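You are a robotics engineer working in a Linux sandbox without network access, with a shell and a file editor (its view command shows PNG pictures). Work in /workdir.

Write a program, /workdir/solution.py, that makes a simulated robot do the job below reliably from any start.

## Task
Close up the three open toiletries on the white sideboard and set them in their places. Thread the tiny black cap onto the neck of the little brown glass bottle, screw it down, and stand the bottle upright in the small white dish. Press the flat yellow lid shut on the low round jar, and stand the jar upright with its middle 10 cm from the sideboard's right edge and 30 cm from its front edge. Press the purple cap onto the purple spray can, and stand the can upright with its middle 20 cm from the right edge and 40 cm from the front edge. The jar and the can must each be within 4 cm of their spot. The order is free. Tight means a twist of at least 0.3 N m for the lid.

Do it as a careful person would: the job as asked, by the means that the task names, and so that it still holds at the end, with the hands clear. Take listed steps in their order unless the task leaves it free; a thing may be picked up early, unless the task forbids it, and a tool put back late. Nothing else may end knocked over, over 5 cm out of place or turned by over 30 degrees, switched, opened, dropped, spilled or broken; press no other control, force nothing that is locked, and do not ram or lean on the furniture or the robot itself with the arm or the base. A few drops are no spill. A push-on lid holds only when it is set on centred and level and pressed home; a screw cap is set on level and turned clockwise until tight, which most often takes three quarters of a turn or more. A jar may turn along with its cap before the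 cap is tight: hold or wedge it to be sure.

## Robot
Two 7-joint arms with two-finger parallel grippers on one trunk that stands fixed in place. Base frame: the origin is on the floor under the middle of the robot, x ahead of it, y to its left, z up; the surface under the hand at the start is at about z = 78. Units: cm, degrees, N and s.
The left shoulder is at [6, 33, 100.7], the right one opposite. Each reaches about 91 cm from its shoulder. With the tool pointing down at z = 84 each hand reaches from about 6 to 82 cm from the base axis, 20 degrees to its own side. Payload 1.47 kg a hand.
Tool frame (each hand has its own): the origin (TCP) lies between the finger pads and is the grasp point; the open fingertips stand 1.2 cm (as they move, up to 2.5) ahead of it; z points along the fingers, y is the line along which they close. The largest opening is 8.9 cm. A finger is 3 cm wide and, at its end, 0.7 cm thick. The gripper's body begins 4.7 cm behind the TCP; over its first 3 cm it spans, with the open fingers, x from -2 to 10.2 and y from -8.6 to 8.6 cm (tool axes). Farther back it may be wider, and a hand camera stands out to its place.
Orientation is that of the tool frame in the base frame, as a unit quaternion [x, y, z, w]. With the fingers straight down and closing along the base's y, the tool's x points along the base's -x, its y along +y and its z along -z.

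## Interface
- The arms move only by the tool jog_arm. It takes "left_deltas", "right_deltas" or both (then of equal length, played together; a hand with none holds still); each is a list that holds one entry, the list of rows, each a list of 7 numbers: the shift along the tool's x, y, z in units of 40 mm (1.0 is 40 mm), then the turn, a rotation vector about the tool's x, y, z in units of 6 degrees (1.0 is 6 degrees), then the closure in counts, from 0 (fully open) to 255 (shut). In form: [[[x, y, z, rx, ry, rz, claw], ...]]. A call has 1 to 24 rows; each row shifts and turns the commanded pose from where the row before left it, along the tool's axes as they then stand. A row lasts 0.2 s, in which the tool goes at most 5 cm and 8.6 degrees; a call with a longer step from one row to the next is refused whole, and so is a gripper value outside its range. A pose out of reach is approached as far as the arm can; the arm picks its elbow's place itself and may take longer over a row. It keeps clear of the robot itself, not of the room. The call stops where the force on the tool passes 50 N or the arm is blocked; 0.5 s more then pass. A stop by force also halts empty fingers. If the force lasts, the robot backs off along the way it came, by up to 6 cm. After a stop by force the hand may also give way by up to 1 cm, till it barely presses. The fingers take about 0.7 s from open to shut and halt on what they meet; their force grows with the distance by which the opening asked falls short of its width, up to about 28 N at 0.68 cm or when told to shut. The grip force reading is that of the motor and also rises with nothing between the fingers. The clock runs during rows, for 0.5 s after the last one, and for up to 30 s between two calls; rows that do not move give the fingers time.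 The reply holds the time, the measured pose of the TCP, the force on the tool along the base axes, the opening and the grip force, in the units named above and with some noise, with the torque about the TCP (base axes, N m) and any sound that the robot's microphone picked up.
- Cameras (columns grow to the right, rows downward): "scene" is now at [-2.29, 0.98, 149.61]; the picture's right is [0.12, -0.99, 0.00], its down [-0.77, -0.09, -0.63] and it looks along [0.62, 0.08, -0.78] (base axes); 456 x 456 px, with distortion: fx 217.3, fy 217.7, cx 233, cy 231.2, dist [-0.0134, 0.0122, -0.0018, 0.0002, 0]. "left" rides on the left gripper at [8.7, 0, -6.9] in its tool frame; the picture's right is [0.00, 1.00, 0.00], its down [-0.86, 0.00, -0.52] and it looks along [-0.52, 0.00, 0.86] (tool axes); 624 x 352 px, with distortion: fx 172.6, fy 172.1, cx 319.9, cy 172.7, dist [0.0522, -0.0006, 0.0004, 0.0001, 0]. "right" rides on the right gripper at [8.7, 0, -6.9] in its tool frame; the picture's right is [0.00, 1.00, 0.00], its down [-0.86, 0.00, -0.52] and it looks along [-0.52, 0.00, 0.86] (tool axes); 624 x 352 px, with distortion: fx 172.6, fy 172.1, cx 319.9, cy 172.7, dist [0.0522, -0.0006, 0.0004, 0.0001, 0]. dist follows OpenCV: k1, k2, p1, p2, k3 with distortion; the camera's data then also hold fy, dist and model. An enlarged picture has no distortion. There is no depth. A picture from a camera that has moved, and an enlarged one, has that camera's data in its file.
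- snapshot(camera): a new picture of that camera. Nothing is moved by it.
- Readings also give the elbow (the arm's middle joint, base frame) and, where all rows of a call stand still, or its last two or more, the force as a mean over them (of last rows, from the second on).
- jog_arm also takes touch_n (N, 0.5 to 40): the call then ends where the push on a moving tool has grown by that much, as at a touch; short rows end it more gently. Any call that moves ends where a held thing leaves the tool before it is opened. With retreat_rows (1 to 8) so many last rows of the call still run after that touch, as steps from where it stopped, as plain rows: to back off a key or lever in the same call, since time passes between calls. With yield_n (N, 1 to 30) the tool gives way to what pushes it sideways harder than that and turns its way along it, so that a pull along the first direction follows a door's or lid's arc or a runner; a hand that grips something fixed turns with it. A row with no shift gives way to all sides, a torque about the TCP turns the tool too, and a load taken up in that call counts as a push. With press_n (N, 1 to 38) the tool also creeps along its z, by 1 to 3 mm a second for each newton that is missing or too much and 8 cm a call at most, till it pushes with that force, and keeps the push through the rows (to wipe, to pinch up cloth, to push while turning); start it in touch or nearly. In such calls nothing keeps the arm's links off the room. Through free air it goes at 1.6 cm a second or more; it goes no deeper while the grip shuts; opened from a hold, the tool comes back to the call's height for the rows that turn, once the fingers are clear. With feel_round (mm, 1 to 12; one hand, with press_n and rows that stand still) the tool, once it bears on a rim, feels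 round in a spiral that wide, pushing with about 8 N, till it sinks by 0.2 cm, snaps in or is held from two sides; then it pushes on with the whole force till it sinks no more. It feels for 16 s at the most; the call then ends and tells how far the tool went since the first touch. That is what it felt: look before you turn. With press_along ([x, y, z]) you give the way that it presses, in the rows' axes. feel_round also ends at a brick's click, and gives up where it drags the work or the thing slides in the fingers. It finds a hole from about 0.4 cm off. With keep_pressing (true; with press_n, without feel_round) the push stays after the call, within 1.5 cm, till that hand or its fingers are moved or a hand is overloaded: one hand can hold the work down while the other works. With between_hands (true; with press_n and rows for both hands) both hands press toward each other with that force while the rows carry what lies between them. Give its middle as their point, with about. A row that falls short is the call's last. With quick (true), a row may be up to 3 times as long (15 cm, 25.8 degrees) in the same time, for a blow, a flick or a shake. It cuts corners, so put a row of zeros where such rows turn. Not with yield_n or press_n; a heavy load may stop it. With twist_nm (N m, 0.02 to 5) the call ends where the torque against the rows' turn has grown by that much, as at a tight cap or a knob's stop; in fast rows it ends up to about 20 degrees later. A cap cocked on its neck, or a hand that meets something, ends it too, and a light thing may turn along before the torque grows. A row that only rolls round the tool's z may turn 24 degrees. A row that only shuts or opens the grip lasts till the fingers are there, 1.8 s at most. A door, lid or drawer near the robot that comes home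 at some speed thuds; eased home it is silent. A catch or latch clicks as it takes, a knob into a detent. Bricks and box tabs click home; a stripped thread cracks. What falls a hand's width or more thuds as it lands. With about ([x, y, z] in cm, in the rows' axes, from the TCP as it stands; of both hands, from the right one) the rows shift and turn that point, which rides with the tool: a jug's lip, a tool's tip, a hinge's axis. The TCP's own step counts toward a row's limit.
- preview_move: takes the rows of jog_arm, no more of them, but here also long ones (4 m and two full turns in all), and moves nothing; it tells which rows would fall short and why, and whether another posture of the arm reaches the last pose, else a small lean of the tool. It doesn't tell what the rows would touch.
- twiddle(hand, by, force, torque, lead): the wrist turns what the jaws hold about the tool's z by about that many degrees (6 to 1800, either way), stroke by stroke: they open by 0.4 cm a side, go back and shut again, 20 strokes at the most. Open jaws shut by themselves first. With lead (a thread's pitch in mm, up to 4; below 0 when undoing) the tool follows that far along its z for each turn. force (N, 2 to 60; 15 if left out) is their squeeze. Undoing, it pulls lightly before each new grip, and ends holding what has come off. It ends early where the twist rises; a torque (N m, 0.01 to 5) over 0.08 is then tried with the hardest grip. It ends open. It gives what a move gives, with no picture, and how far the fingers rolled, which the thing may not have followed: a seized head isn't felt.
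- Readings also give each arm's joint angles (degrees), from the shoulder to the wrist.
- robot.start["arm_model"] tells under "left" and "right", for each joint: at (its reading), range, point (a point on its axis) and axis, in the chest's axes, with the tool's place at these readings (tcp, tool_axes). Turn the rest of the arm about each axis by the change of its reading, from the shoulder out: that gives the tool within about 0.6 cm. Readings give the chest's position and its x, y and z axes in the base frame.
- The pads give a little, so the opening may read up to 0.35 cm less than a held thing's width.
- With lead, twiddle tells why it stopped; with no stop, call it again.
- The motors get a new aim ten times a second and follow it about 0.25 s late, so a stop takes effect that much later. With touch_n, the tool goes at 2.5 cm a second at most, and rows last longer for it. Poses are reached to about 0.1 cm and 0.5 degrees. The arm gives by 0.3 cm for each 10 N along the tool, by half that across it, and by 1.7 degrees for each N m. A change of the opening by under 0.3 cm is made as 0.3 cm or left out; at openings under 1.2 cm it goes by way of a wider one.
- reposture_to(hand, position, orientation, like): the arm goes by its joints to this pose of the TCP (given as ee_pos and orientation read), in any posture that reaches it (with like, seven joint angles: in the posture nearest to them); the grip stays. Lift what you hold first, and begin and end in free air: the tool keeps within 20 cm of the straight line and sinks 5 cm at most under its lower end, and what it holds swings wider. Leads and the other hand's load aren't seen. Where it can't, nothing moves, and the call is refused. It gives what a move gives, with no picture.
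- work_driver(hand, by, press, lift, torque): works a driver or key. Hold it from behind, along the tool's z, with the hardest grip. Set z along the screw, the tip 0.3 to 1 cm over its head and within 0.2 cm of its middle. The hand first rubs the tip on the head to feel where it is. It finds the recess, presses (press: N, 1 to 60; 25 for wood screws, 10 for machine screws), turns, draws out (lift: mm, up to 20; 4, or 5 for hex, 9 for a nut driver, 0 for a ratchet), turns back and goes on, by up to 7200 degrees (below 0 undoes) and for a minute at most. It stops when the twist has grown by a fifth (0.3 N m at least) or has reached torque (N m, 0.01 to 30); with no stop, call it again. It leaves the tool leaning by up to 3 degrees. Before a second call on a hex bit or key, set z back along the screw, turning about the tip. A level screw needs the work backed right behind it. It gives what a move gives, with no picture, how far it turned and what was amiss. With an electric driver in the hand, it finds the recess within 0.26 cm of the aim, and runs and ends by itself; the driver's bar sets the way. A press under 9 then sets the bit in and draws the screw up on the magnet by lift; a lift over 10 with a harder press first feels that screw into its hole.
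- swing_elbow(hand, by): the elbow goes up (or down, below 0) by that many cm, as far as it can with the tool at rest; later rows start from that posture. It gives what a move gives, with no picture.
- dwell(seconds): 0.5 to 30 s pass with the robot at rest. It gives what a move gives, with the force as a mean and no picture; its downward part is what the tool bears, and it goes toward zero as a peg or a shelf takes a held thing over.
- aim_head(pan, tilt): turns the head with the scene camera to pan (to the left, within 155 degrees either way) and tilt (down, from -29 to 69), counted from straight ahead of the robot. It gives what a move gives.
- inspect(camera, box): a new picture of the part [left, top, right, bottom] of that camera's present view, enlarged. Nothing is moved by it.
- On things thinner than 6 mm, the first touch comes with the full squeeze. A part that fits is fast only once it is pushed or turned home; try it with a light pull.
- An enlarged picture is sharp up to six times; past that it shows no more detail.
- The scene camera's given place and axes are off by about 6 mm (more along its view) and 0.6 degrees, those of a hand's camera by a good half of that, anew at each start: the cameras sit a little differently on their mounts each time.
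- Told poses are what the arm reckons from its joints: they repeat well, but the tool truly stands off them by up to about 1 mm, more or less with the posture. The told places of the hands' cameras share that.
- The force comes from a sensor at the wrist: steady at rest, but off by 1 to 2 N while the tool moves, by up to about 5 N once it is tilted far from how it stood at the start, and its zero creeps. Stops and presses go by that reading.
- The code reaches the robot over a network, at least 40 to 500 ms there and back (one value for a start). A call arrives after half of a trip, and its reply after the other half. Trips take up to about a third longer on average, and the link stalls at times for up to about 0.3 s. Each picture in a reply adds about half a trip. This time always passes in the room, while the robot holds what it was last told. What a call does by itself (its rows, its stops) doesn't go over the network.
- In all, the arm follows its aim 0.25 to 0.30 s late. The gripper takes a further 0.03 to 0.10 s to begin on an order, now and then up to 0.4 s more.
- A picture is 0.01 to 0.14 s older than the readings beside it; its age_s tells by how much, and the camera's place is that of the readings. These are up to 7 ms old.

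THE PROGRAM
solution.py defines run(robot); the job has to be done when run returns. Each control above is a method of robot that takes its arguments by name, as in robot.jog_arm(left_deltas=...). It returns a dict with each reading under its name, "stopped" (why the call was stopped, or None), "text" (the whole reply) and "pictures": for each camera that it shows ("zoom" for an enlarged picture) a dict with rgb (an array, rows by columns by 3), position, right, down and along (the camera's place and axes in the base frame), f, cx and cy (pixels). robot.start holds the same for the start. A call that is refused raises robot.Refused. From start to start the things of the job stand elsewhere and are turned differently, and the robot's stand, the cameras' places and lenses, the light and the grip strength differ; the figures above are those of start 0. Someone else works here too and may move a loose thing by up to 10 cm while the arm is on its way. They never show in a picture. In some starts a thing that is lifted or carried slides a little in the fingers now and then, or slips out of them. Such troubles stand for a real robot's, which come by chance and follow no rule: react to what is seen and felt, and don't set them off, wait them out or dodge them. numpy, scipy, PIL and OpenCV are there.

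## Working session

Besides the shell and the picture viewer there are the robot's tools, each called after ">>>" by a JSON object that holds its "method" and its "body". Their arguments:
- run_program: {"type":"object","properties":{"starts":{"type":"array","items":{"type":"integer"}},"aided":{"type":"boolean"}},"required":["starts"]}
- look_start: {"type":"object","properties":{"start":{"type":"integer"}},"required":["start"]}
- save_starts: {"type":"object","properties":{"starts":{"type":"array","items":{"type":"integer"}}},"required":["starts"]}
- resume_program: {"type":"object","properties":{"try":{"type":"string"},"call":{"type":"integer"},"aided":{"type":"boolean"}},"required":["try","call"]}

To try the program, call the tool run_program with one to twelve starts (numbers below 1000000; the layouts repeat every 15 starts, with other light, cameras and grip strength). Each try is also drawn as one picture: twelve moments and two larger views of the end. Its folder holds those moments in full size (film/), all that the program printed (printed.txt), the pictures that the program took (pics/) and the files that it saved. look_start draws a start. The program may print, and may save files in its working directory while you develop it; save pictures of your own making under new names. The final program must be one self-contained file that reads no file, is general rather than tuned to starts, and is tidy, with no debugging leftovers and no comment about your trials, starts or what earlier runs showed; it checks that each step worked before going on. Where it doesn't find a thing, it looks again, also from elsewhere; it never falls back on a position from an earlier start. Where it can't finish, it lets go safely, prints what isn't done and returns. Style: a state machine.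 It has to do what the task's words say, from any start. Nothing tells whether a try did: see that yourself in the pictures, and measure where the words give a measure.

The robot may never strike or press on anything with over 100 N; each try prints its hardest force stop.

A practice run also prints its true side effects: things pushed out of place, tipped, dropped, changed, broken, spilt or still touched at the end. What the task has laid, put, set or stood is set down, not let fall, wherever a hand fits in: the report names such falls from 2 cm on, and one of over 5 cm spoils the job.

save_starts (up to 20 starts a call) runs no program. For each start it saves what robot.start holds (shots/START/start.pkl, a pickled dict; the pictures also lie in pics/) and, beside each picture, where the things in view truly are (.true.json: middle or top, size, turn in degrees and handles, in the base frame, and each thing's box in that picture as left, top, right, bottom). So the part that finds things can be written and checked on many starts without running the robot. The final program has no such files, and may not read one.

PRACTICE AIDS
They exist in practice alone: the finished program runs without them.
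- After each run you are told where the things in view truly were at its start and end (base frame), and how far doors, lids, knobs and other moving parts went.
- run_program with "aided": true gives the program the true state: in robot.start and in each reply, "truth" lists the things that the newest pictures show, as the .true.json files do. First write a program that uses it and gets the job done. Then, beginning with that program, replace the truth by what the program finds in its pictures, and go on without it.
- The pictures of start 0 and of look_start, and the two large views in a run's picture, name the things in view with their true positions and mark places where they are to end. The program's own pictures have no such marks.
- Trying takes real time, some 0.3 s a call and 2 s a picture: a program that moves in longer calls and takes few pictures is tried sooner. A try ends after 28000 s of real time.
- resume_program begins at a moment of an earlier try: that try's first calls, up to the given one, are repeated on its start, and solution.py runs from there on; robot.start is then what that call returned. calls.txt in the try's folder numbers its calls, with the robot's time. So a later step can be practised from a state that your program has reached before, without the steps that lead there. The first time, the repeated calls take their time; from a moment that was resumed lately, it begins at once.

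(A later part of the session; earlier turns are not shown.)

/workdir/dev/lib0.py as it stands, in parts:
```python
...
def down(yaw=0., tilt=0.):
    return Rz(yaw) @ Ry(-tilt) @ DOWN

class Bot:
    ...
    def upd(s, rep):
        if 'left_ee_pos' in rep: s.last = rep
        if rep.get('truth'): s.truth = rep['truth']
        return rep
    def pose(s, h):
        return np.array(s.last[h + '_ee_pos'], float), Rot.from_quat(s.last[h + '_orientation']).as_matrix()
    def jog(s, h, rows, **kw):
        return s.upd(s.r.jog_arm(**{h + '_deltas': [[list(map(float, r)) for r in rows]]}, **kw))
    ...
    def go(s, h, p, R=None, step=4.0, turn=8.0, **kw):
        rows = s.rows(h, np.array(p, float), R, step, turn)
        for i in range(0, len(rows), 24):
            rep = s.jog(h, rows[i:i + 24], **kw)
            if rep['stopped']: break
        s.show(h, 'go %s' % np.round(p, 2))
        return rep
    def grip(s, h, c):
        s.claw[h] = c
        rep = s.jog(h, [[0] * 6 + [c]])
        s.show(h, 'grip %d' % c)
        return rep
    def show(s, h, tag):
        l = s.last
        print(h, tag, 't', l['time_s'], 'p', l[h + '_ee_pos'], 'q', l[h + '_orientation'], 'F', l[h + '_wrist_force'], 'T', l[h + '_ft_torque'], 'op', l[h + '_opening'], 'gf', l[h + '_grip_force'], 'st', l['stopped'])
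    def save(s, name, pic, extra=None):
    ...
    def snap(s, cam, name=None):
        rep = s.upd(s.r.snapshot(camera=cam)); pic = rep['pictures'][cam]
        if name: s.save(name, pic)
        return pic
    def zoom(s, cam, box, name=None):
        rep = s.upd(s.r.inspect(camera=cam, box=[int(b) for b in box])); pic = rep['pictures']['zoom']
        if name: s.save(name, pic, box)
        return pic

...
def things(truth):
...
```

View /workdir/view/a.png

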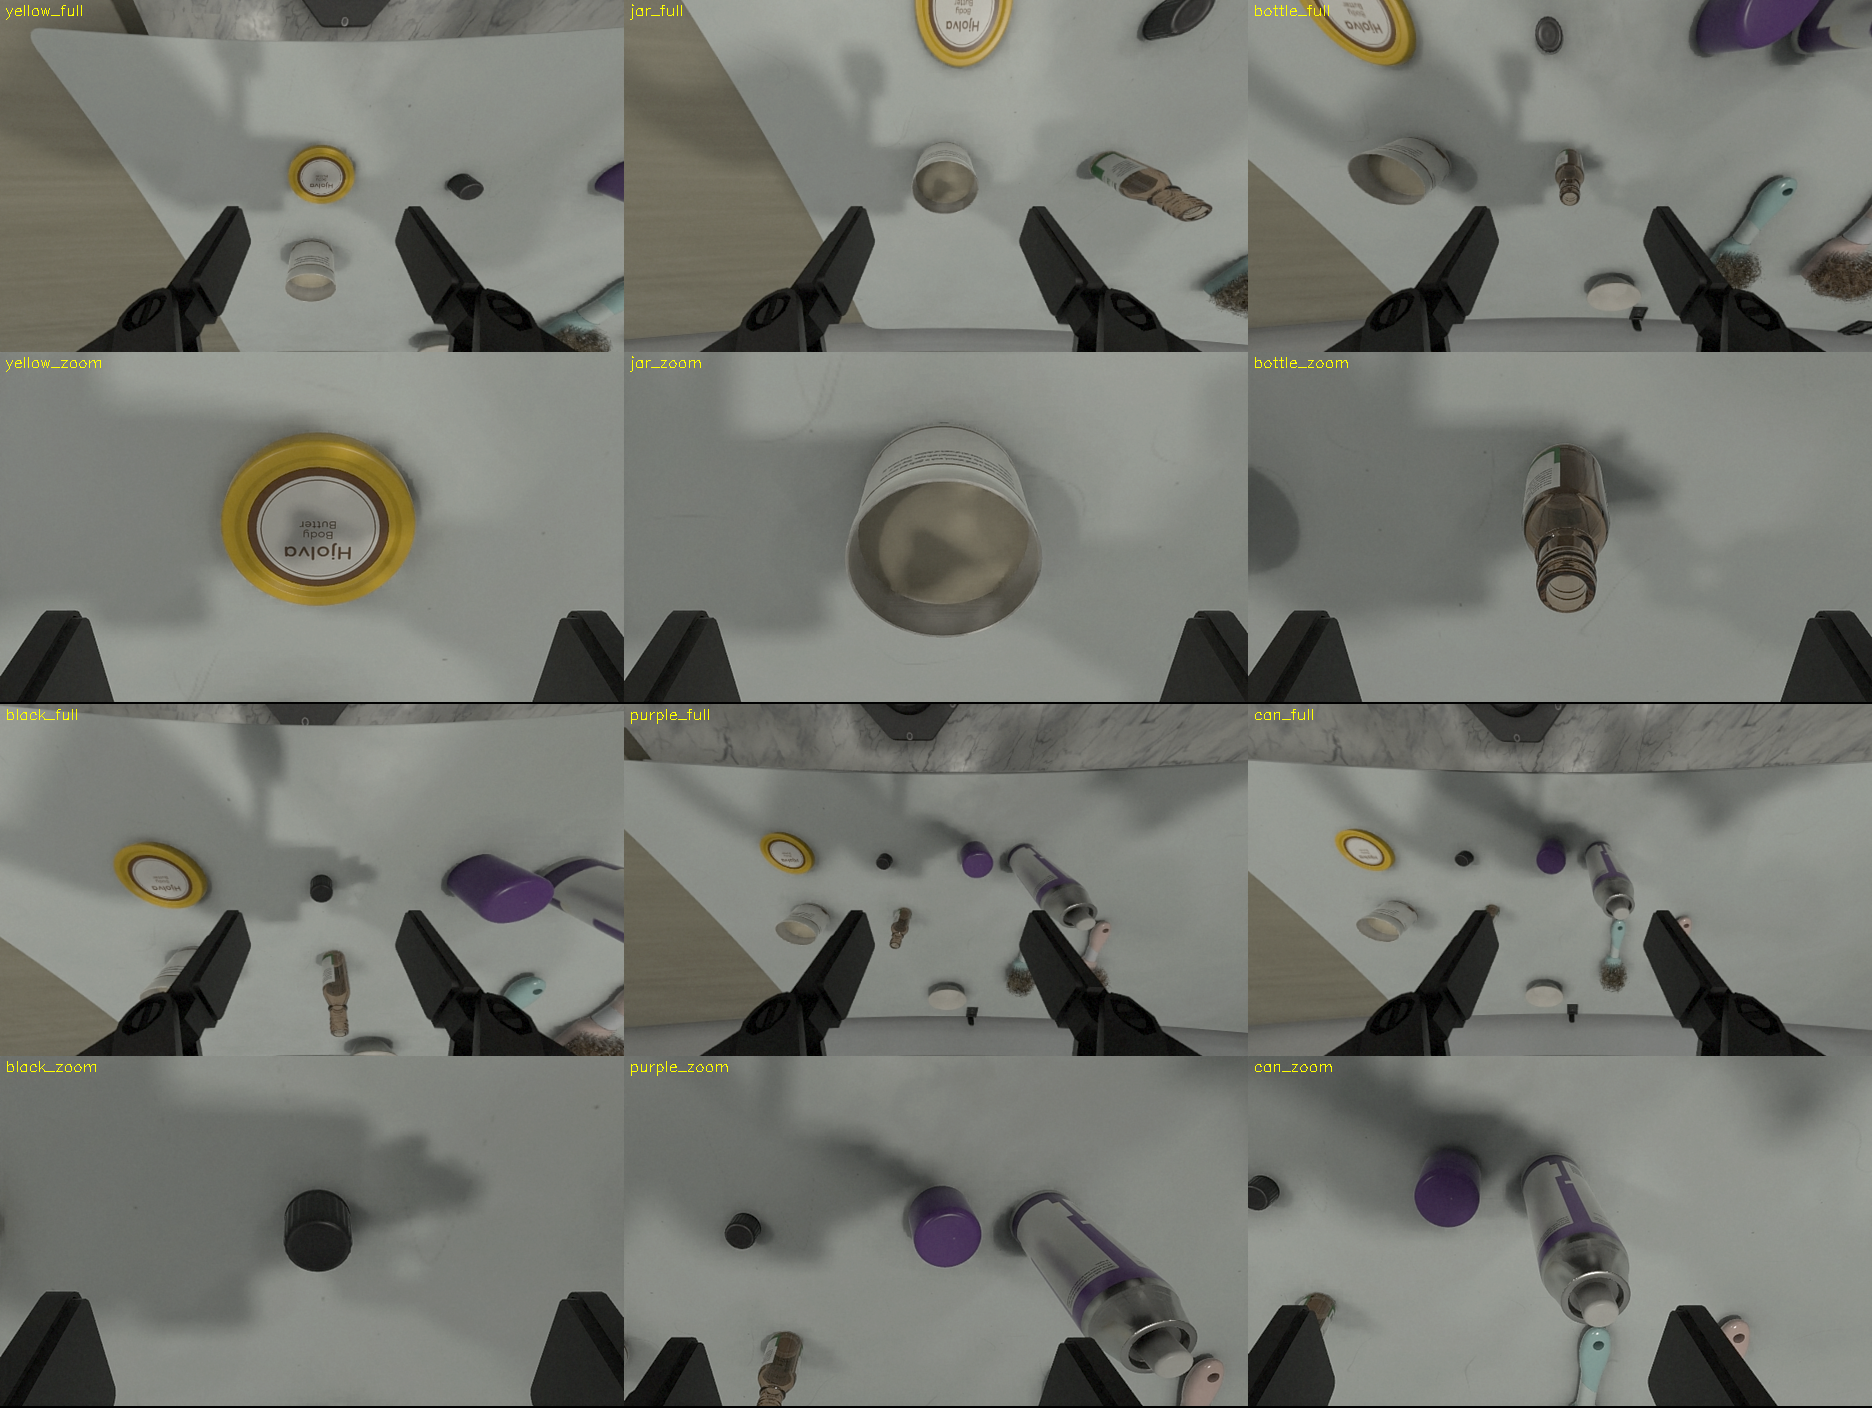

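View /workdir/runs/002_start0/film.png

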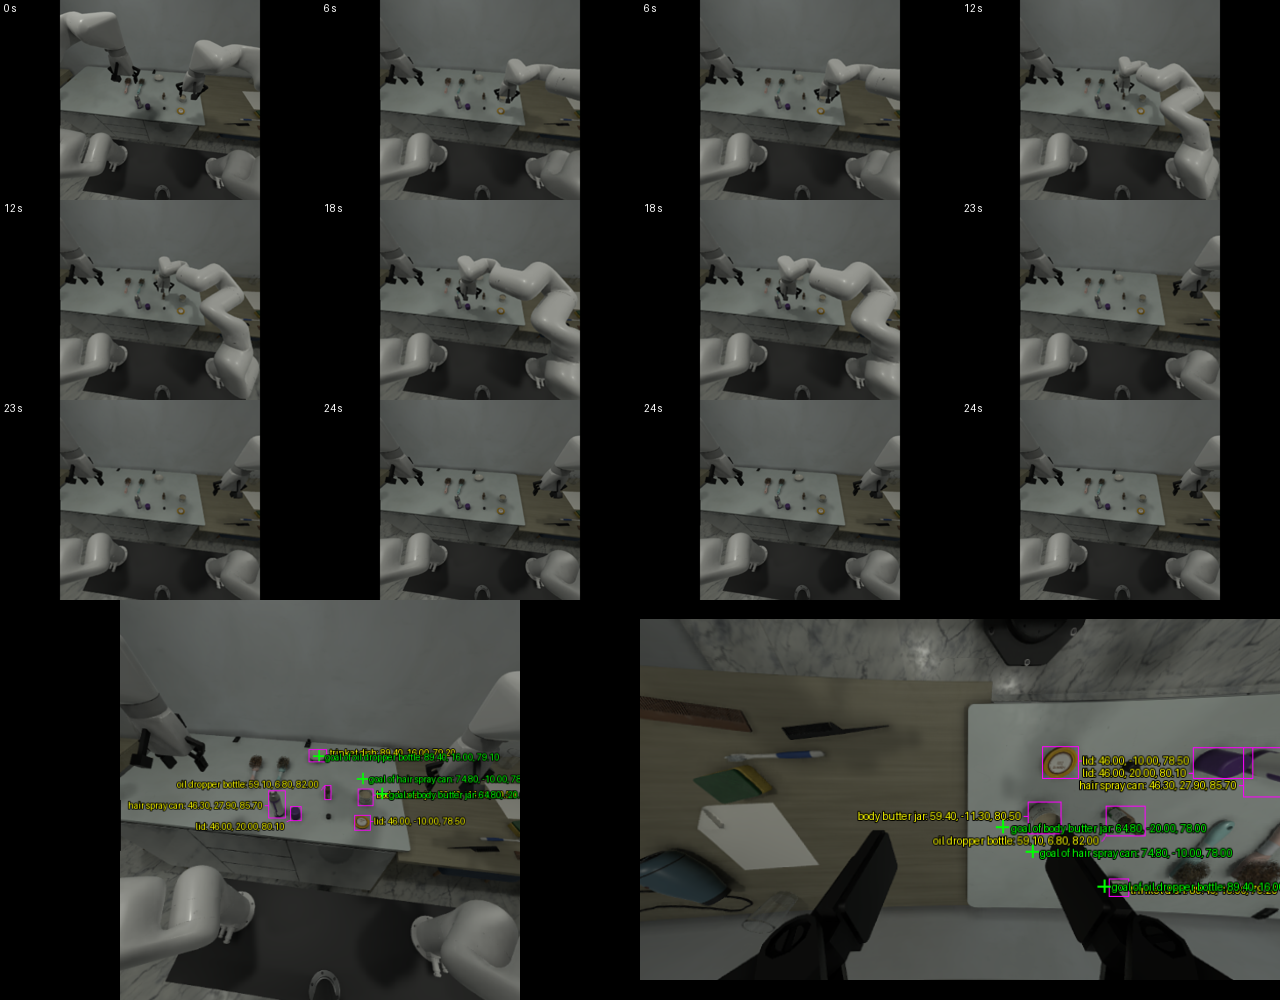

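```bash
cd /workdir/dev && cat > e2.py <<'E'
def tr(b, *names):
    T = things(b.truth)
    for n in names:
        t = T.get(n)
        print('    TRUE', n, t and (t['centre'], t['yaw'], t['tilt'], t['foot_top_z']))
def extra(rep):
    std = ('stopped','text','time_s','truth','pictures','chest position','chest axes','head pan, tilt')
    e = {k: v for k, v in rep.items() if k not in std and not k.startswith(('left_','right_')) and 'joints allow' not in k}
    if e: print('    EXTRA', e)
def run(robot):
    b = Bot(robot)
    T = things(robot.start['truth'])
    b.go('left', [35,45,115], down())
    b.snap('scene')
    for c in [0,40,80,120,160,200,255]:
        b.go('right', [52,-20,82], down())
        b.grip('right', c)
        rep = b.go('right', [52,-20,78.5], down(), step=0.3, touch_n=3)
        b.upd(robot.dwell(seconds=0.5)); b.show('right','dwell')
    b.go('right', [52,-20,86], down())
    b.grip('right', 0)
    c = T['yellow']['centre']; j = T['jar']['centre']
    b.go('right', [c[0],c[1],86], down())
    b.go('right', [c[0],c[1],80.0], down(), step=1)
    b.go('right', [c[0],c[1],80.0], down(), step=1)
    b.grip('right', 255); tr(b,'yellow')
    b.go('right', [c[0],c[1],87], down(), step=2); tr(b,'yellow')
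    b.go('right', [j[0],j[1],86], down(), step=2)
    b.go('right', [j[0],j[1],85.3], down(), step=2); tr(b,'yellow','jar')
    b.snap('right','held_y')
    for i in range(12):
        rep = b.jog('right', [[0,0,0.1/4,0,0,0,255],[0]*6+[255],[0]*6+[255]]); b.show('right','step'); extra(rep); tr(b,'yellow')
        if abs(rep['right_wrist_force'][2])>35: break
    print(rep['text'])
    b.grip('right', 0); tr(b,'yellow','jar')
    b.go('right', [j[0]-2,j[1],92], down()); b.snap('right','on_y'); tr(b,'yellow','jar')
    # purple
    c = T['purple']['centre']; j = T['can']['centre']
    b.go('right', [40,-20,110], down())
    b.go('left', [j[0],j[1],103], down())
    b.go('left', [j[0],j[1],91], down(), step=2)
    b.grip('left', 255); tr(b,'can')
    b.go('left', [j[0],j[1],93], down(), step=2)
    b.go('left', [44,45,93], down(), step=2); tr(b,'can')
    b.go('left', [44,45,90], down(), step=0.3, touch_n=4); tr(b,'can')
    b.grip('left', 0); tr(b,'can')
    b.go('left', [44,45,103], down())
    b.snap('left')
    j = things(b.truth)['can']['centre']
    b.go('left', [c[0],c[1],103], down())
    b.go('left', [c[0],c[1],85], down())
    b.go('left', [c[0],c[1],81.5], down(), step=1)
    b.grip('left', 255); tr(b,'purple')
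    b.go('left', [c[0],c[1],99], down())
    b.go('left', [j[0],j[1],99], down())
    b.go('left', [j[0],j[1],97.5], down()); tr(b,'purple','can')
    b.snap('left','held_p')
    b.go('left', [j[0],j[1],92], down(), step=0.3, touch_n=3); tr(b,'purple','can')
    for i in range(20):
        rep = b.jog('left', [[0,0,0.1/4,0,0,0,255],[0]*6+[255],[0]*6+[255]]); b.show('left','step'); extra(rep); tr(b,'purple')
        if abs(rep['left_wrist_force'][2])>35: break
    b.grip('left', 0); tr(b,'purple','can')
    b.go('left', [j[0]-2,j[1],102], down()); b.snap('left','on_p'); tr(b,'purple','can')
E
cat lib0.py e2.py > ../solution.py
```

```text
(no output)
```

>>> {"method": "run_program", "body": {"starts": [0], "aided": true}}

```text
start 0: the program ran to its end; ended at 136 s after 97 calls; force stops 0; side effects: none; picture: runs/003_start0/film.png
truly, at the start (base frame, cm): oil dropper bottle middle [59.1, 6.8, 82.0], turned 58.0 degrees; trinket dish middle [89.4, 16.0, 79.2], turned -151.0 degrees; body butter jar middle [59.4, -11.3, 80.5], turned 25.0 degrees; white sideboard top top [68.0, 45.0, 78.0], turned -90.0 degrees; hair spray can middle [46.3, 27.9, 85.7], turned 94.0 degrees; lid middle [46.0, -10.0, 78.5], turned -90.0 degrees; lid middle [47.0, 5.0, 78.9], turned -90.0 degrees; lid middle [46.0, 20.0, 80.1], turned -90.0 degrees
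truly, at the end (base frame, cm): oil dropper bottle middle [59.1, 6.8, 82.0], turned 58.0 degrees; trinket dish middle [89.4, 16.0, 79.2], turned -151.0 degrees; body butter jar middle [59.4, -11.3, 80.5], turned 25.0 degrees; white sideboard top top [68.0, 45.0, 78.0], turned -90.0 degrees; hair spray can middle [44.2, 45.1, 85.7], turned 94.0 degrees; lid middle [44.2, 45.1, 92.4], turned -90.0 degrees; lid middle [59.4, -11.3, 82.9], turned -95.0 degrees; sideboard top drawer middle [54.2, 45.2, 64.0], slid to 0.0 (shut 0.0, open 40.0); hairbrush middle [71.3, 48.6, 79.6], turned 9.0 degrees; lid middle [47.0, 5.0, 78.9], turned -90.0 degrees; hairbrush middle [72.4, 34.0, 79.6], turned 1.0 degrees; hair clump middle [78.5, 49.8, 81.6]; hair clump middle [79.6, 34.2, 81.4]
truly, parts that move: sideboard right door turns from 0 (shut) to 88 (open) degrees: 0 at the start, 0 to 0 on the way, 0 at the end; sideboard top drawer slides from 0 (shut) to 400 (open) mm: 0 at the start, 0 to 0 on the way, 0 at the end
0, 1, [90.3, 94.6])
left step t 120.0 p [44.25, 45.07, 93.7] q [-0.001, 1.0, 0.001, 0.005] F [-3.2, 0.7, 19.5] T [0.04, 0.12, 0.0] op 4.79 gf 27.8 st None
    TRUE purple ([44.3, 45.0, 92.4], -90.0, 1, [90.2, 94.6])
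left step t 121.3 p [44.26, 45.07, 93.66] q [-0.001, 1.0, 0.001, 0.007] F [-3.0, 0.5, 20.9] T [0.05, 0.06, 0.0] op 4.79 gf 27.5 st None
    TRUE purple ([44.3, 45.0, 92.4], -90.0, 1, [90.3, 94.6])
left step t 122.6 p [44.26, 45.07, 93.66] q [-0.001, 1.0, 0.001, 0.007] F [-2.9, 0.4, 20.8] T [0.06, 0.03, 0.01] op 4.79 gf 28.0 st None
    TRUE purple ([44.3, 45.0, 92.4], -90.0, 1, [90.3, 94.6])
left step t 123.9 p [44.26, 45.07, 93.46] q [-0.001, 1.0, 0.001, 0.006] F [-3.1, 0.1, 20.4] T [0.07, 0.08, 0.0] op 4.79 gf 27.9 st None
    TRUE purple ([44.3, 45.1, 92.4], -90.0, 1, [90.3, 94.6])
left step t 125.2 p [44.29, 45.08, 93.28] q [-0.001, 1.0, 0.001, 0.005] F [-2.9, 0.2, 19.8] T [0.08, 0.1, 0.0] op 4.79 gf 27.9 st None
    TRUE purple ([44.3, 45.0, 92.4], -90.0, 0, [90.3, 94.6])
left step t 126.5 p [44.25, 45.11, 93.26] q [-0.001, 1.0, 0.0, 0.006] F [-2.6, -0.7, 20.8] T [0.03, 0.05, 0.0] op 4.79 gf 28.5 st None
    TRUE purple ([44.2, 45.1, 92.4], -90.0, 0, [90.3, 94.6])
left step t 127.8 p [44.31, 45.07, 93.22] q [-0.001, 1.0, 0.0, 0.005] F [-3.0, 0.0, 20.8] T [0.06, 0.09, 0.0] op 4.79 gf 28.0 st None
    TRUE purple ([44.3, 45.1, 92.4], -90.0, 0, [90.3, 94.6])
left step t 129.1 p [44.3, 45.07, 93.06] q [-0.001, 1.0, 0.0, 0.006] F [-1.5, 0.4, 20.1] T [0.07, 0.1, 0.01] op 4.79 gf 28.2 st None
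    TRUE purple ([44.2, 45.1, 92.4], -90.0, 0, [90.3, 94.6])
left step t 130.4 p [44.29, 45.08, 92.93] q [-0.001, 1.0, 0.0, 0.006] F [-1.2, 0.4, 20.1] T [0.08, 0.09, 0.0] op 4.79 gf 27.7 st None
    TRUE purple ([44.2, 45.1, 92.4], -90.0, 0, [90.3, 94.6])
left step t 131.7 p [44.3, 45.08, 92.92] q [-0.001, 1.0, 0.0, 0.006] F [-1.5, 0.4, 21.0] T [0.07, 0.11, 0.0] op 4.79 gf 28.0 st None
    TRUE purple ([44.2, 45.0, 92.4], -90.0, 0, [90.3, 94.6])
left grip 0 t 133.8 p [44.25, 45.09, 92.93] q [-0.001, 1.0, 0.0, 0.006] F [0.4, -0.3, 0.0] T [0.04, 0.06, 0.0] op 8.87 gf 0.0 st None
    TRUE purple ([44.2, 45.1, 92.4], -90.0, 0, [90.3, 94.6])
    TRUE can ([44.2, 45.1, 85.7], 94.0, 0, [78.0, 93.4])
left go [ 42.   45.1 102. ] t 135.3 p [41.85, 45.1, 100.89] q [0.0, 1.0, -0.001, -0.004] F [0.7, -0.1, -0.1] T [0.02, 0.11, 0.0] op 8.87 gf 0.1 st None
    TRUE purple ([44.2, 45.1, 92.4], -90.0, 0, [90.3, 94.6])
    TRUE can ([44.2, 45.1, 85.7], 94.0, 0, [78.0, 93.4])
```

```bash
cd /workdir && R=$(ls -d runs/* | tail -1); echo $R; sed -e 's/ q \[[^]]*\]//' -e 's/ st None//' $R/printed.txt | cut -c1-220
```

```text
runs/003_start0
left go [ 35  45 115] t 1.7 p [34.98, 45.01, 114.96] F [0.3, -0.3, 0.1] T [0.02, 0.05, 0.0] op 8.87 gf 0.0
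right go [ 52 -20  82] t 4.2 p [52.1, -20.01, 81.99] F [0.3, -0.2, 0.2] T [0.03, 0.03, 0.0] op 8.87 gf 0.1
right grip 0 t 5.1 p [52.05, -20.01, 81.98] F [-0.1, -0.2, 0.1] T [0.04, -0.01, 0.0] op 8.87 gf 0.1
right go [ 52.  -20.   78.5] t 8.1 p [52.0, -20.03, 79.21] F [0.0, -0.1, 1.3] T [0.06, 0.01, -0.01] op 8.87 gf 0.6 st stopped in row 12 (right hand): the force on the tool changed by as much as was asked; the commanded p
right dwell t 9.3 p [52.0, -20.04, 79.21] F [0.1, -0.1, 0.7] T [0.07, 0.03, 0.0] op 8.87 gf 0.4
right go [ 52 -20  82] t 10.2 p [51.99, -20.08, 81.97] F [-0.1, 0.0, -0.3] T [0.03, 0.0, 0.0] op 8.87 gf 0.1
right grip 40 t 11.3 p [52.02, -20.06, 81.98] F [0.0, -0.2, 0.0] T [0.04, 0.0, 0.0] op 7.48 gf 0.1
right go [ 52.  -20.   78.5] t 13.9 p [52.08, -20.04, 79.73] F [0.2, -0.7, 0.9] T [0.07, 0.02, 0.01] op 7.48 gf 0.4 st stopped in row 10 (right hand): the force on the tool changed by as much as was asked; the commanded 
right dwell t 15.1 p [52.07, -20.04, 79.74] F [0.1, -0.6, 0.4] T [0.08, 0.01, 0.0] op 7.48 gf 0.2
right go [ 52 -20  82] t 15.9 p [51.95, -20.0, 81.97] F [0.3, -0.4, 0.0] T [0.07, 0.04, -0.02] op 7.48 gf 0.1
right grip 80 t 17.0 p [51.94, -20.0, 81.97] F [0.1, -0.4, 0.1] T [0.06, 0.03, -0.01] op 6.09 gf 0.1
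right go [ 52.  -20.   78.5] t 19.4 p [52.02, -19.94, 80.09] F [-0.1, -0.2, 0.8] T [0.03, 0.01, 0.0] op 6.09 gf 0.1 st stopped in row 8 (right hand): the force on the tool changed by as much as was asked; the commanded p
right dwell t 20.6 p [52.02, -19.94, 80.09] F [-0.1, 0.0, 0.6] T [0.02, 0.0, 0.0] op 6.09 gf 0.3
right go [ 52 -20  82] t 21.5 p [52.01, -20.04, 82.03] F [-0.1, -0.2, -0.1] T [0.05, 0.0, -0.01] op 6.09 gf 0.1
right grip 120 t 22.6 p [52.01, -20.05, 82.04] F [0.1, -0.2, -0.2] T [0.05, 0.02, -0.01] op 4.67 gf 0.0
right go [ 52.  -20.   78.5] t 24.7 p [52.03, -20.0, 80.36] F [0.3, -0.5, 0.6] T [0.08, 0.06, 0.0] op 4.67 gf 0.1 st stopped in row 7 (right hand): the force on the tool changed by as much as was asked; the commanded pos
right dwell t 25.9 p [52.04, -19.99, 80.36] F [0.1, -0.4, 0.6] T [0.08, 0.04, 0.0] op 4.67 gf 0.0
right go [ 52 -20  82] t 26.8 p [51.97, -20.01, 81.99] F [0.2, -0.1, -0.1] T [0.03, 0.03, -0.01] op 4.67 gf 0.0
right grip 160 t 27.9 p [51.99, -20.02, 82.01] F [0.2, -0.2, -0.3] T [0.04, 0.03, -0.01] op 3.28 gf 0.1
right go [ 52.  -20.   78.5] t 30.0 p [51.99, -20.01, 80.48] F [0.0, -0.6, 0.9] T [0.06, 0.06, 0.01] op 3.28 gf 0.2 st stopped in row 7 (right hand): the force on the tool changed by as much as was asked; the commanded p
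right dwell t 31.2 p [51.99, -20.01, 80.48] F [0.1, -0.3, 0.5] T [0.04, 0.03, 0.0] op 3.28 gf 0.1
right go [ 52 -20  82] t 32.0 p [51.94, -20.01, 81.95] F [0.4, -0.3, 0.0] T [0.05, 0.05, 0.0] op 3.28 gf 0.1
right grip 200 t 33.1 p [51.96, -20.01, 81.97] F [0.4, -0.4, 0.2] T [0.07, 0.06, 0.0] op 1.89 gf 0.1
right go [ 52.  -20.   78.5] t 35.2 p [51.98, -20.02, 80.54] F [0.1, -0.2, 0.1] T [0.03, 0.03, 0.0] op 1.89 gf 0.0 st stopped in row 7 (right hand): the force on the tool changed by as much as was asked; the commanded po
right dwell t 36.4 p [51.99, -20.02, 80.54] F [0.1, -0.3, 0.0] T [0.06, 0.03, 0.0] op 1.89 gf 0.0
right go [ 52 -20  82] t 37.3 p [51.97, -19.97, 81.98] F [0.2, -0.2, -0.3] T [0.04, 0.04, 0.0] op 1.89 gf 0.1
right grip 255 t 38.4 p [51.96, -19.98, 81.97] F [0.1, -0.3, -0.1] T [0.05, 0.02, 0.0] op 0.0 gf 22.7
right go [ 52.  -20.   78.5] t 40.5 p [52.0, -20.05, 80.45] F [-0.3, -0.1, 0.3] T [0.05, -0.03, 0.01] op 0.0 gf 22.5 st stopped in row 7 (right hand): the force on the tool changed by as much as was asked; the commanded 
right dwell t 41.7 p [52.01, -20.06, 80.45] F [0.1, -0.1, 0.2] T [0.05, 0.04, 0.01] op 0.0 gf 22.4
right go [ 52 -20  86] t 42.8 p [51.98, -19.96, 85.98] F [0.0, 0.2, -0.2] T [-0.02, 0.01, -0.02] op 0.0 gf 23.0
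right grip 0 t 44.3 p [51.99, -19.92, 85.99] F [0.1, -0.2, -0.2] T [0.04, 0.02, -0.01] op 8.87 gf 0.0
right go [ 46. -10.  86.] t 45.5 p [45.91, -10.05, 86.0] F [0.2, -0.2, 0.1] T [0.04, 0.04, 0.0] op 8.87 gf 0.1
right go [ 46. -10.  80.] t 47.6 p [46.08, -9.9, 80.01] F [-0.2, -0.6, -0.1] T [0.1, -0.03, 0.0] op 8.87 gf 0.1
right go [ 46. -10.  80.] t 48.5 p [46.0, -10.05, 79.97] F [0.0, -0.1, -0.1] T [0.01, 0.0, 0.0] op 8.87 gf 0.0
right grip 255 t 50.2 p [46.01, -10.04, 79.97] F [-0.1, -0.2, -0.1] T [0.02, -0.01, 0.0] op 7.21 gf 28.1
    TRUE yellow ([46.0, -10.1, 78.5], -90.0, 0, [78.0, 79.0])
right go [ 46. -10.  87.] t 51.7 p [45.89, -10.02, 87.03] F [0.1, -0.5, -0.1] T [0.08, 0.02, 0.0] op 7.21 gf 27.9
    TRUE yellow ([45.9, -10.0, 85.5], -90.0, 0, [85.0, 86.1])
right go [ 59.4 -11.3  86. ] t 53.8 p [59.44, -11.23, 85.95] F [0.0, -0.3, -0.3] T [0.06, 0.0, 0.0] op 7.16 gf 27.2
right go [ 59.4 -11.3  85.3] t 54.7 p [59.43, -11.33, 85.3] F [0.1, -0.1, 0.3] T [0.01, 0.03, 0.01] op 7.16 gf 27.2
    TRUE yellow ([59.4, -11.3, 83.9], -95.0, 1, [83.4, 84.4])
    TRUE jar ([59.4, -11.3, 80.5], 25.0, 0, [78.0, 82.9])
right step t 56.2 p [59.41, -11.33, 85.23] F [0.3, -0.3, -0.1] T [0.06, 0.04, 0.0] op 7.16 gf 27.5
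    TRUE yellow ([59.4, -11.3, 83.8], -95.0, 1, [83.3, 84.3])
right step t 57.5 p [59.42, -11.33, 85.1] F [0.2, -0.5, 0.1] T [0.08, 0.03, 0.0] op 7.16 gf 27.6
    TRUE yellow ([59.4, -11.3, 83.7], -95.0, 1, [83.2, 84.2])
right step t 58.8 p [59.42, -11.34, 85.02] F [0.1, -0.2, 0.1] T [0.04, 0.02, -0.01] op 7.16 gf 26.9
    TRUE yellow ([59.4, -11.3, 83.6], -95.0, 1, [83.1, 84.1])
right step t 60.1 p [59.42, -11.34, 84.91] F [0.2, -0.2, 0.0] T [0.04, 0.03, -0.01] op 7.16 gf 26.9
    TRUE yellow ([59.4, -11.3, 83.5], -95.0, 1, [83.0, 84.0])
right step t 61.4 p [59.41, -11.33, 84.81] F [-0.1, 0.0, 0.1] T [0.0, -0.01, 0.0] op 7.16 gf 26.8
    TRUE yellow ([59.4, -11.3, 83.4], -95.0, 1, [82.8, 83.9])
right step t 62.7 p [59.41, -11.33, 84.7] F [0.2, -0.3, 0.2] T [0.05, 0.03, 0.0] op 7.16 gf 26.9
    TRUE yellow ([59.4, -11.3, 83.3], -95.0, 1, [82.7, 83.8])
right step t 64.0 p [59.43, -11.34, 84.59] F [-0.2, 0.0, -0.2] T [0.01, -0.03, 0.0] op 7.16 gf 27.1
    TRUE yellow ([59.4, -11.3, 83.2], -95.0, 1, [82.6, 83.7])
right step t 65.3 p [59.4, -11.33, 84.51] F [0.1, 0.0, 0.0] T [0.01, 0.02, -0.01] op 7.16 gf 26.9
    TRUE yellow ([59.4, -11.3, 83.0], -95.0, 1, [82.5, 83.6])
right step t 66.6 p [59.43, -11.34, 84.42] F [0.2, -0.2, 0.6] T [0.03, 0.03, 0.0] op 7.16 gf 27.2
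    TRUE yellow ([59.4, -11.3, 83.0], -95.0, 1, [82.4, 83.5])
right step t 67.9 p [59.43, -11.34, 84.4] F [0.5, -0.2, 2.3] T [0.05, 0.11, 0.0] op 7.16 gf 27.2
    TRUE yellow ([59.4, -11.3, 82.9], -95.0, 0, [82.4, 83.5])
right step t 69.2 p [59.44, -11.33, 84.39] F [-0.2, -0.2, 4.4] T [-0.02, 0.12, 0.0] op 7.16 gf 27.1
    TRUE yellow ([59.4, -11.3, 82.9], -95.0, 0, [82.4, 83.4])
right step t 70.4 p [59.45, -11.33, 84.39] F [-0.2, -0.2, 4.1] T [0.01, 0.09, 0.0] op 7.16 gf 27.0
    TRUE yellow ([59.4, -11.3, 82.9], -95.0, 0, [82.4, 83.4])
time_s: 70.4
left_ee_pos: [34.99, 44.98, 115.01]
left_orientation: [0.0, 1.0, 0.0, 0.001]
left_wrist_force: [0.1, 0.1, -0.1]
left_mean force: [0.11, 0.11, -0.02]
left_ft_torque: [-0.02, 0.02, -0.01]
left_opening: 8.87
left_grip_force: 0.0
left_joint angles: [65.1, -56.9, -40.8, 110.0, -36.9, 114.1, -157.3]
left_elbow: [-0.3, 54.7, 120.0]
right_ee_pos: [59.45, -11.33, 84.39]
right_orientation: [0.0, 1.0, 0.0, 0.001]
right_wrist_force: [-0.2, -0.2, 4.1]
right_mean force: [-0.12, -0.26, 4.21]
right_ft_torque: [0.01, 0.09, 0.0]
right_opening: 7.16
right_grip_force: 27.0
right_joint angles: [37.1, 29.0, -17.5, 100.1, 10.6, 52.4, -164.8]
right_elbow: [21.79, -22.99, 123.9]
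right joints allow a turn about the tool's z of: [360.0, -10.0]
chest position: [0.0, 0.01, 100.7]
chest axes: [[1.0, 0.0, 0.0001], [0.0, 1.0, 0.0], [-0.0001, 0.0, 1.0]]
head pan, tilt: [7.0, 51.0]
right grip 0 t 71.5 p [59.46, -11.33, 84.06] F [0.2, -0.3, 0.4] T [0.05, 0.03, 0.0] op 8.87 gf 0.1
    TRUE yellow ([59.4, -11.3, 82.9], -95.0, 0, [82.5, 83.4])
    TRUE jar ([59.4, -11.3, 80.5], 25.0, 0, [78.0, 82.9])
right go [ 57.4 -11.3  92. ] t 72.8 p [57.35, -11.38, 92.08] F [0.0, 0.0, -0.3] T [0.02, 0.02, 0.0] op 8.87 gf 0.0
    TRUE yellow ([59.4, -11.3, 82.9], -95.0, 0, [82.5, 83.4])
    TRUE jar ([59.4, -11.3, 80.5], 25.0, 0, [78.0, 82.9])
right go [ 40 -20 110] t 75.2 p [40.02, -19.99, 109.9] F [0.4, -0.2, -0.4] T [0.04, 0.07, 0.0] op 8.87 gf 0.0
left go [ 46.3  27.9 103. ] t 77.1 p [46.25, 27.93, 103.02] F [0.4, 0.1, 0.1] T [0.02, 0.05, 0.0] op 8.87 gf 0.1
left go [46.3 27.9 91. ] t 79.2 p [46.38, 27.8, 90.94] F [0.2, -0.4, -0.1] T [0.04, 0.02, 0.0] op 8.87 gf 0.1
left grip 255 t 81.0 p [46.4, 27.83, 90.97] F [0.0, -0.3, -0.1] T [-0.04, 0.0, 0.0] op 4.79 gf 28.2
    TRUE can ([46.3, 27.8, 85.7], 94.0, 0, [78.0, 93.4])
left go [46.3 27.9 93. ] t 82.1 p [46.26, 27.91, 93.05] F [0.3, -0.1, -1.2] T [0.03, 0.03, 0.0] op 4.79 gf 28.2
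left go [44 45 93] t 84.6 p [44.0, 44.98, 92.95] F [0.1, -0.2, -1.3] T [0.02, 0.02, 0.0] op 4.79 gf 27.9
    TRUE can ([43.9, 45.0, 87.7], 94.0, 1, [80.0, 95.5])
left go [44 45 90] t 87.0 p [44.1, 44.93, 90.99] F [0.1, -0.1, 0.3] T [0.0, 0.02, 0.01] op 4.79 gf 28.2 st stopped in row 9 (left hand): the force on the tool changed by as much as was asked; the commanded pose now lies 
    TRUE can ([44.0, 45.0, 85.7], 94.0, 1, [78.0, 93.5])
left grip 0 t 88.3 p [43.99, 44.95, 90.98] F [0.2, -0.3, -0.1] T [0.04, 0.03, 0.0] op 8.87 gf 0.1
    TRUE can ([44.0, 45.1, 85.7], 94.0, 0, [78.0, 93.4])
left go [ 44  45 103] t 89.8 p [44.08, 45.12, 102.94] F [0.4, 0.0, -0.1] T [0.01, 0.05, 0.0] op 8.87 gf 0.0
left go [ 46.  20. 103.] t 92.2 p [45.95, 19.88, 102.93] F [0.0, 0.5, 0.3] T [-0.05, 0.01, 0.0] op 8.87 gf 0.1
left go [46. 20. 85.] t 93.9 p [46.09, 20.06, 85.03] F [0.0, -0.6, -0.2] T [0.07, 0.01, 0.0] op 8.87 gf 0.1
left go [46.  20.  81.5] t 95.4 p [46.01, 20.01, 81.43] F [0.2, 0.1, 0.2] T [-0.01, 0.03, 0.0] op 8.87 gf 0.1
left grip 255 t 97.2 p [46.0, 20.0, 81.45] F [0.2, -0.2, 0.0] T [0.03, 0.03, 0.0] op 4.61 gf 27.1
    TRUE purple ([46.0, 20.0, 80.1], -90.0, 0, [78.0, 82.3])
left go [46. 20. 99.] t 98.9 p [45.98, 19.99, 99.09] F [0.4, 0.1, -0.2] T [-0.01, 0.05, -0.01] op 4.61 gf 27.0
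left go [44.  45.1 99. ] t 101.0 p [43.99, 45.06, 98.94] F [0.1, -0.4, 0.1] T [0.05, 0.01, 0.0] op 4.61 gf 28.1
left go [44.  45.1 97.5] t 101.9 p [44.04, 45.07, 97.47] F [0.3, -0.3, -0.1] T [0.03, 0.05, 0.0] op 4.61 gf 26.2
    TRUE purple ([44.0, 45.1, 96.2], -90.0, 0, [94.0, 98.3])
    TRUE can ([44.0, 45.1, 85.7], 94.0, 0, [78.0, 93.4])
left go [44.  45.1 92. ] t 105.8 p [44.0, 45.09, 93.82] F [0.2, 0.1, 0.6] T [0.0, 0.03, 0.0] op 4.79 gf 28.2 st stopped in row 15 (left hand): the force on the tool changed by as much as was asked; the commanded pose now
    TRUE purple ([44.0, 45.1, 92.5], -90.0, 0, [90.4, 94.7])
    TRUE can ([44.0, 45.1, 85.7], 94.0, 0, [78.0, 93.4])
left step t 107.1 p [44.03, 45.09, 93.81] F [-0.2, 0.0, 2.5] T [0.0, 0.01, 0.0] op 4.79 gf 27.4
    TRUE purple ([44.0, 45.1, 92.5], -90.0, 0, [90.4, 94.7])
left step t 108.4 p [44.05, 45.09, 93.81] F [-0.7, 0.1, 4.7] T [-0.02, 0.04, 0.0] op 4.79 gf 27.8
    TRUE purple ([44.1, 45.1, 92.5], -90.0, 0, [90.4, 94.7])
left step t 109.7 p [44.08, 45.08, 93.82] F [-1.3, 0.1, 6.7] T [-0.02, 0.06, 0.0] op 4.79 gf 27.5
    TRUE purple ([44.1, 45.1, 92.5], -90.0, 0, [90.4, 94.7])
left step t 111.0 p [44.05, 45.08, 93.81] F [-0.9, 0.2, 8.1] T [0.01, 0.07, 0.0] op 4.79 gf 28.0
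    TRUE purple ([44.1, 45.1, 92.5], -90.0, 0, [90.4, 94.7])
left step t 112.2 p [44.11, 45.07, 93.8] F [-1.9, 0.3, 10.1] T [0.03, 0.1, 0.0] op 4.79 gf 28.1
    TRUE purple ([44.1, 45.1, 92.5], -90.0, 0, [90.3, 94.7])
left step t 113.5 p [44.12, 45.07, 93.67] F [-2.1, 0.5, 10.9] T [-0.01, 0.17, -0.01] op 4.79 gf 27.4
    EXTRA {'heard': 'snap'}
    TRUE purple ([44.1, 45.1, 92.4], -90.0, 0, [90.3, 94.6])
left step t 114.8 p [44.12, 45.07, 93.67] F [-2.4, 0.6, 12.5] T [-0.02, 0.16, -0.01] op 4.79 gf 27.4
    TRUE purple ([44.1, 45.1, 92.4], -90.0, 0, [90.3, 94.6])
left step t 116.1 p [44.14, 45.07, 93.67] F [-2.6, 0.4, 14.5] T [-0.01, 0.19, -0.01] op 4.79 gf 27.6
    TRUE purple ([44.1, 45.1, 92.4], -90.0, 0, [90.3, 94.6])
left step t 117.4 p [44.17, 45.07, 93.68] F [-3.0, 0.4, 16.5] T [-0.02, 0.19, 0.0] op 4.79 gf 28.0
    TRUE purple ([44.2, 45.1, 92.4], -90.0, 0, [90.3, 94.6])
left step t 118.7 p [44.23, 45.08, 93.71] F [-3.1, 0.4, 17.9] T [0.04, 0.15, 0.0] op 4.79 gf 27.9
    TRUE purple ([44.3, 45.1, 92.4], -90.0, 1, [90.3, 94.6])
left step t 120.0 p [44.25, 45.07, 93.7] F [-3.2, 0.7, 19.5] T [0.04, 0.12, 0.0] op 4.79 gf 27.8
    TRUE purple ([44.3, 45.0, 92.4], -90.0, 1, [90.2, 94.6])
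left step t 121.3 p [44.26, 45.07, 93.66] F [-3.0, 0.5, 20.9] T [0.05, 0.06, 0.0] op 4.79 gf 27.5
    TRUE purple ([44.3, 45.0, 92.4], -90.0, 1, [90.3, 94.6])
left step t 122.6 p [44.26, 45.07, 93.66] F [-2.9, 0.4, 20.8] T [0.06, 0.03, 0.01] op 4.79 gf 28.0
    TRUE purple ([44.3, 45.0, 92.4], -90.0, 1, [90.3, 94.6])
left step t 123.9 p [44.26, 45.07, 93.46] F [-3.1, 0.1, 20.4] T [0.07, 0.08, 0.0] op 4.79 gf 27.9
    TRUE purple ([44.3, 45.1, 92.4], -90.0, 1, [90.3, 94.6])
left step t 125.2 p [44.29, 45.08, 93.28] F [-2.9, 0.2, 19.8] T [0.08, 0.1, 0.0] op 4.79 gf 27.9
    TRUE purple ([44.3, 45.0, 92.4], -90.0, 0, [90.3, 94.6])
left step t 126.5 p [44.25, 45.11, 93.26] F [-2.6, -0.7, 20.8] T [0.03, 0.05, 0.0] op 4.79 gf 28.5
    TRUE purple ([44.2, 45.1, 92.4], -90.0, 0, [90.3, 94.6])
left step t 127.8 p [44.31, 45.07, 93.22] F [-3.0, 0.0, 20.8] T [0.06, 0.09, 0.0] op 4.79 gf 28.0
    TRUE purple ([44.3, 45.1, 92.4], -90.0, 0, [90.3, 94.6])
left step t 129.1 p [44.3, 45.07, 93.06] F [-1.5, 0.4, 20.1] T [0.07, 0.1, 0.01] op 4.79 gf 28.2
    TRUE purple ([44.2, 45.1, 92.4], -90.0, 0, [90.3, 94.6])
left step t 130.4 p [44.29, 45.08, 92.93] F [-1.2, 0.4, 20.1] T [0.08, 0.09, 0.0] op 4.79 gf 27.7
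    TRUE purple ([44.2, 45.1, 92.4], -90.0, 0, [90.3, 94.6])
left step t 131.7 p [44.3, 45.08, 92.92] F [-1.5, 0.4, 21.0] T [0.07, 0.11, 0.0] op 4.79 gf 28.0
    TRUE purple ([44.2, 45.0, 92.4], -90.0, 0, [90.3, 94.6])
left grip 0 t 133.8 p [44.25, 45.09, 92.93] F [0.4, -0.3, 0.0] T [0.04, 0.06, 0.0] op 8.87 gf 0.0
    TRUE purple ([44.2, 45.1, 92.4], -90.0, 0, [90.3, 94.6])
    TRUE can ([44.2, 45.1, 85.7], 94.0, 0, [78.0, 93.4])
left go [ 42.   45.1 102. ] t 135.3 p [41.85, 45.1, 100.89] F [0.7, -0.1, -0.1] T [0.02, 0.11, 0.0] op 8.87 gf 0.1
    TRUE purple ([44.2, 45.1, 92.4], -90.0, 0, [90.3, 94.6])
    TRUE can ([44.2, 45.1, 85.7], 94.0, 0, [78.0, 93.4])
```

```bash
cd /workdir/dev && python3 - <<'E'
s=open('lib0.py').read()
s=s.replace("""        print(h, tag, 't', l['time_s'], 'p', l[h + '_ee_pos'], 'q', l[h + '_orientation'], 'F', l[h + '_wrist_force'], 'T', l[h + '_ft_torque'], 'op', l[h + '_opening'], 'gf', l[h + '_grip_force'], 'st', l['stopped'])""",
"""        if s.quiet: return
        R = s.pose(h)[1]
        print(h[0], tag, l[h + '_ee_pos'], 'yaw %.0f' % np.degrees(np.arctan2(-R[0,1], R[1,1])), 'F', l[h + '_wrist_force'], 'Tz', l[h + '_ft_torque'][2], 'op', l[h + '_opening'], l[h + '_grip_force'], (l['stopped'] or '')[:150], extra(l) or '')""")
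s=s.replace("s.n = 0","s.quiet = False")
s+='''
def tr(b, *names):
    T = things(b.truth)
    print('    TRUE', ' '.join('%s %s' % (n, T.get(n) and (T[n]['centre'], T[n]['yaw'], T[n]['tilt'])) for n in names))
def extra(rep):
    std = ('stopped','text','time_s','truth','pictures','chest position','chest axes','head pan, tilt','arm_model')
    return {k: v for k, v in rep.items() if k not in std and not k.startswith(('left_','right_')) and 'joints allow' not in k}
'''
open('lib0.py','w').write(s)
E
cat > e3.py <<'E'
def run(robot):
    b = Bot(robot)
    T = things(robot.start['truth'])
    b.quiet = True
    b.go('left', [35,45,115], down())
    c = T['yellow']['centre']; j = T['jar']['centre']
    b.go('right', [c[0],c[1],86], down())
    b.go('right', [c[0],c[1],80.0], down(), step=1)
    b.go('right', [c[0],c[1],80.0], down(), step=1)
    b.grip('right', 255)
    b.go('right', [c[0],c[1],87], down(), step=2)
    b.go('right', [j[0],j[1],86], down(), step=2)
    b.go('right', [j[0]+0.2,j[1],85.3], down(), step=2); tr(b,'yellow','jar')
    b.quiet = False
    b.go('right', [j[0]+0.2,j[1],83.5], down(), step=0.2, touch_n=3); tr(b,'yellow','jar')
    for f in (6,10,14,18,24):
        b.jog('right', [[0]*6+[255]]*6, press_n=f); b.show('right','press %d'%f); tr(b,'yellow','jar')
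    b.grip('right', 0); tr(b,'yellow','jar')
    b.quiet = True
    b.go('right', [j[0]-2,j[1],92], down()); b.snap('right','on_y'); tr(b,'yellow','jar')
    c = T['black']['centre']; j = T['bottle']['centre']
    b.go('right', [c[0],c[1],92], down()); b.snap('right')
    b.grip('right', 120)
    b.go('right', [c[0],c[1],80.85], down(), step=2)
    b.go('right', [c[0],c[1],80.85], down(), step=2)
    b.quiet = False
    b.grip('right', 255); tr(b,'black')
    b.go('right', [c[0],c[1],91], down(), step=2)
    b.go('right', [j[0],j[1],91], down(), step=2)
    b.go('right', [j[0],j[1],89.5], down(), step=2)
    b.go('right', [j[0],j[1],89.5], down(), step=2); tr(b,'black','bottle')
    b.zoom('right',[260,160,380,280],'held_b')
    b.go('right', [j[0],j[1],87], down(), step=0.15, touch_n=2); tr(b,'black','bottle')
    b.zoom('right',[260,160,380,280],'held_b2')
    for i in range(11):
        b.jog('right', [[0,0,0,0,0,1,255]]*5, press_n=5); b.show('right','turn'); tr(b,'black','bottle')
    b.zoom('right',[260,160,380,280],'held_b3')
    rep = b.upd(robot.twiddle(hand='right', by=360, force=15, torque=0.4, lead=3)); b.show('right','tw'); tr(b,'black','bottle')
    b.zoom('right',[260,160,380,280],'held_b4')
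E
cat lib0.py e3.py > ../solution.py
```

```text
(no output)
```

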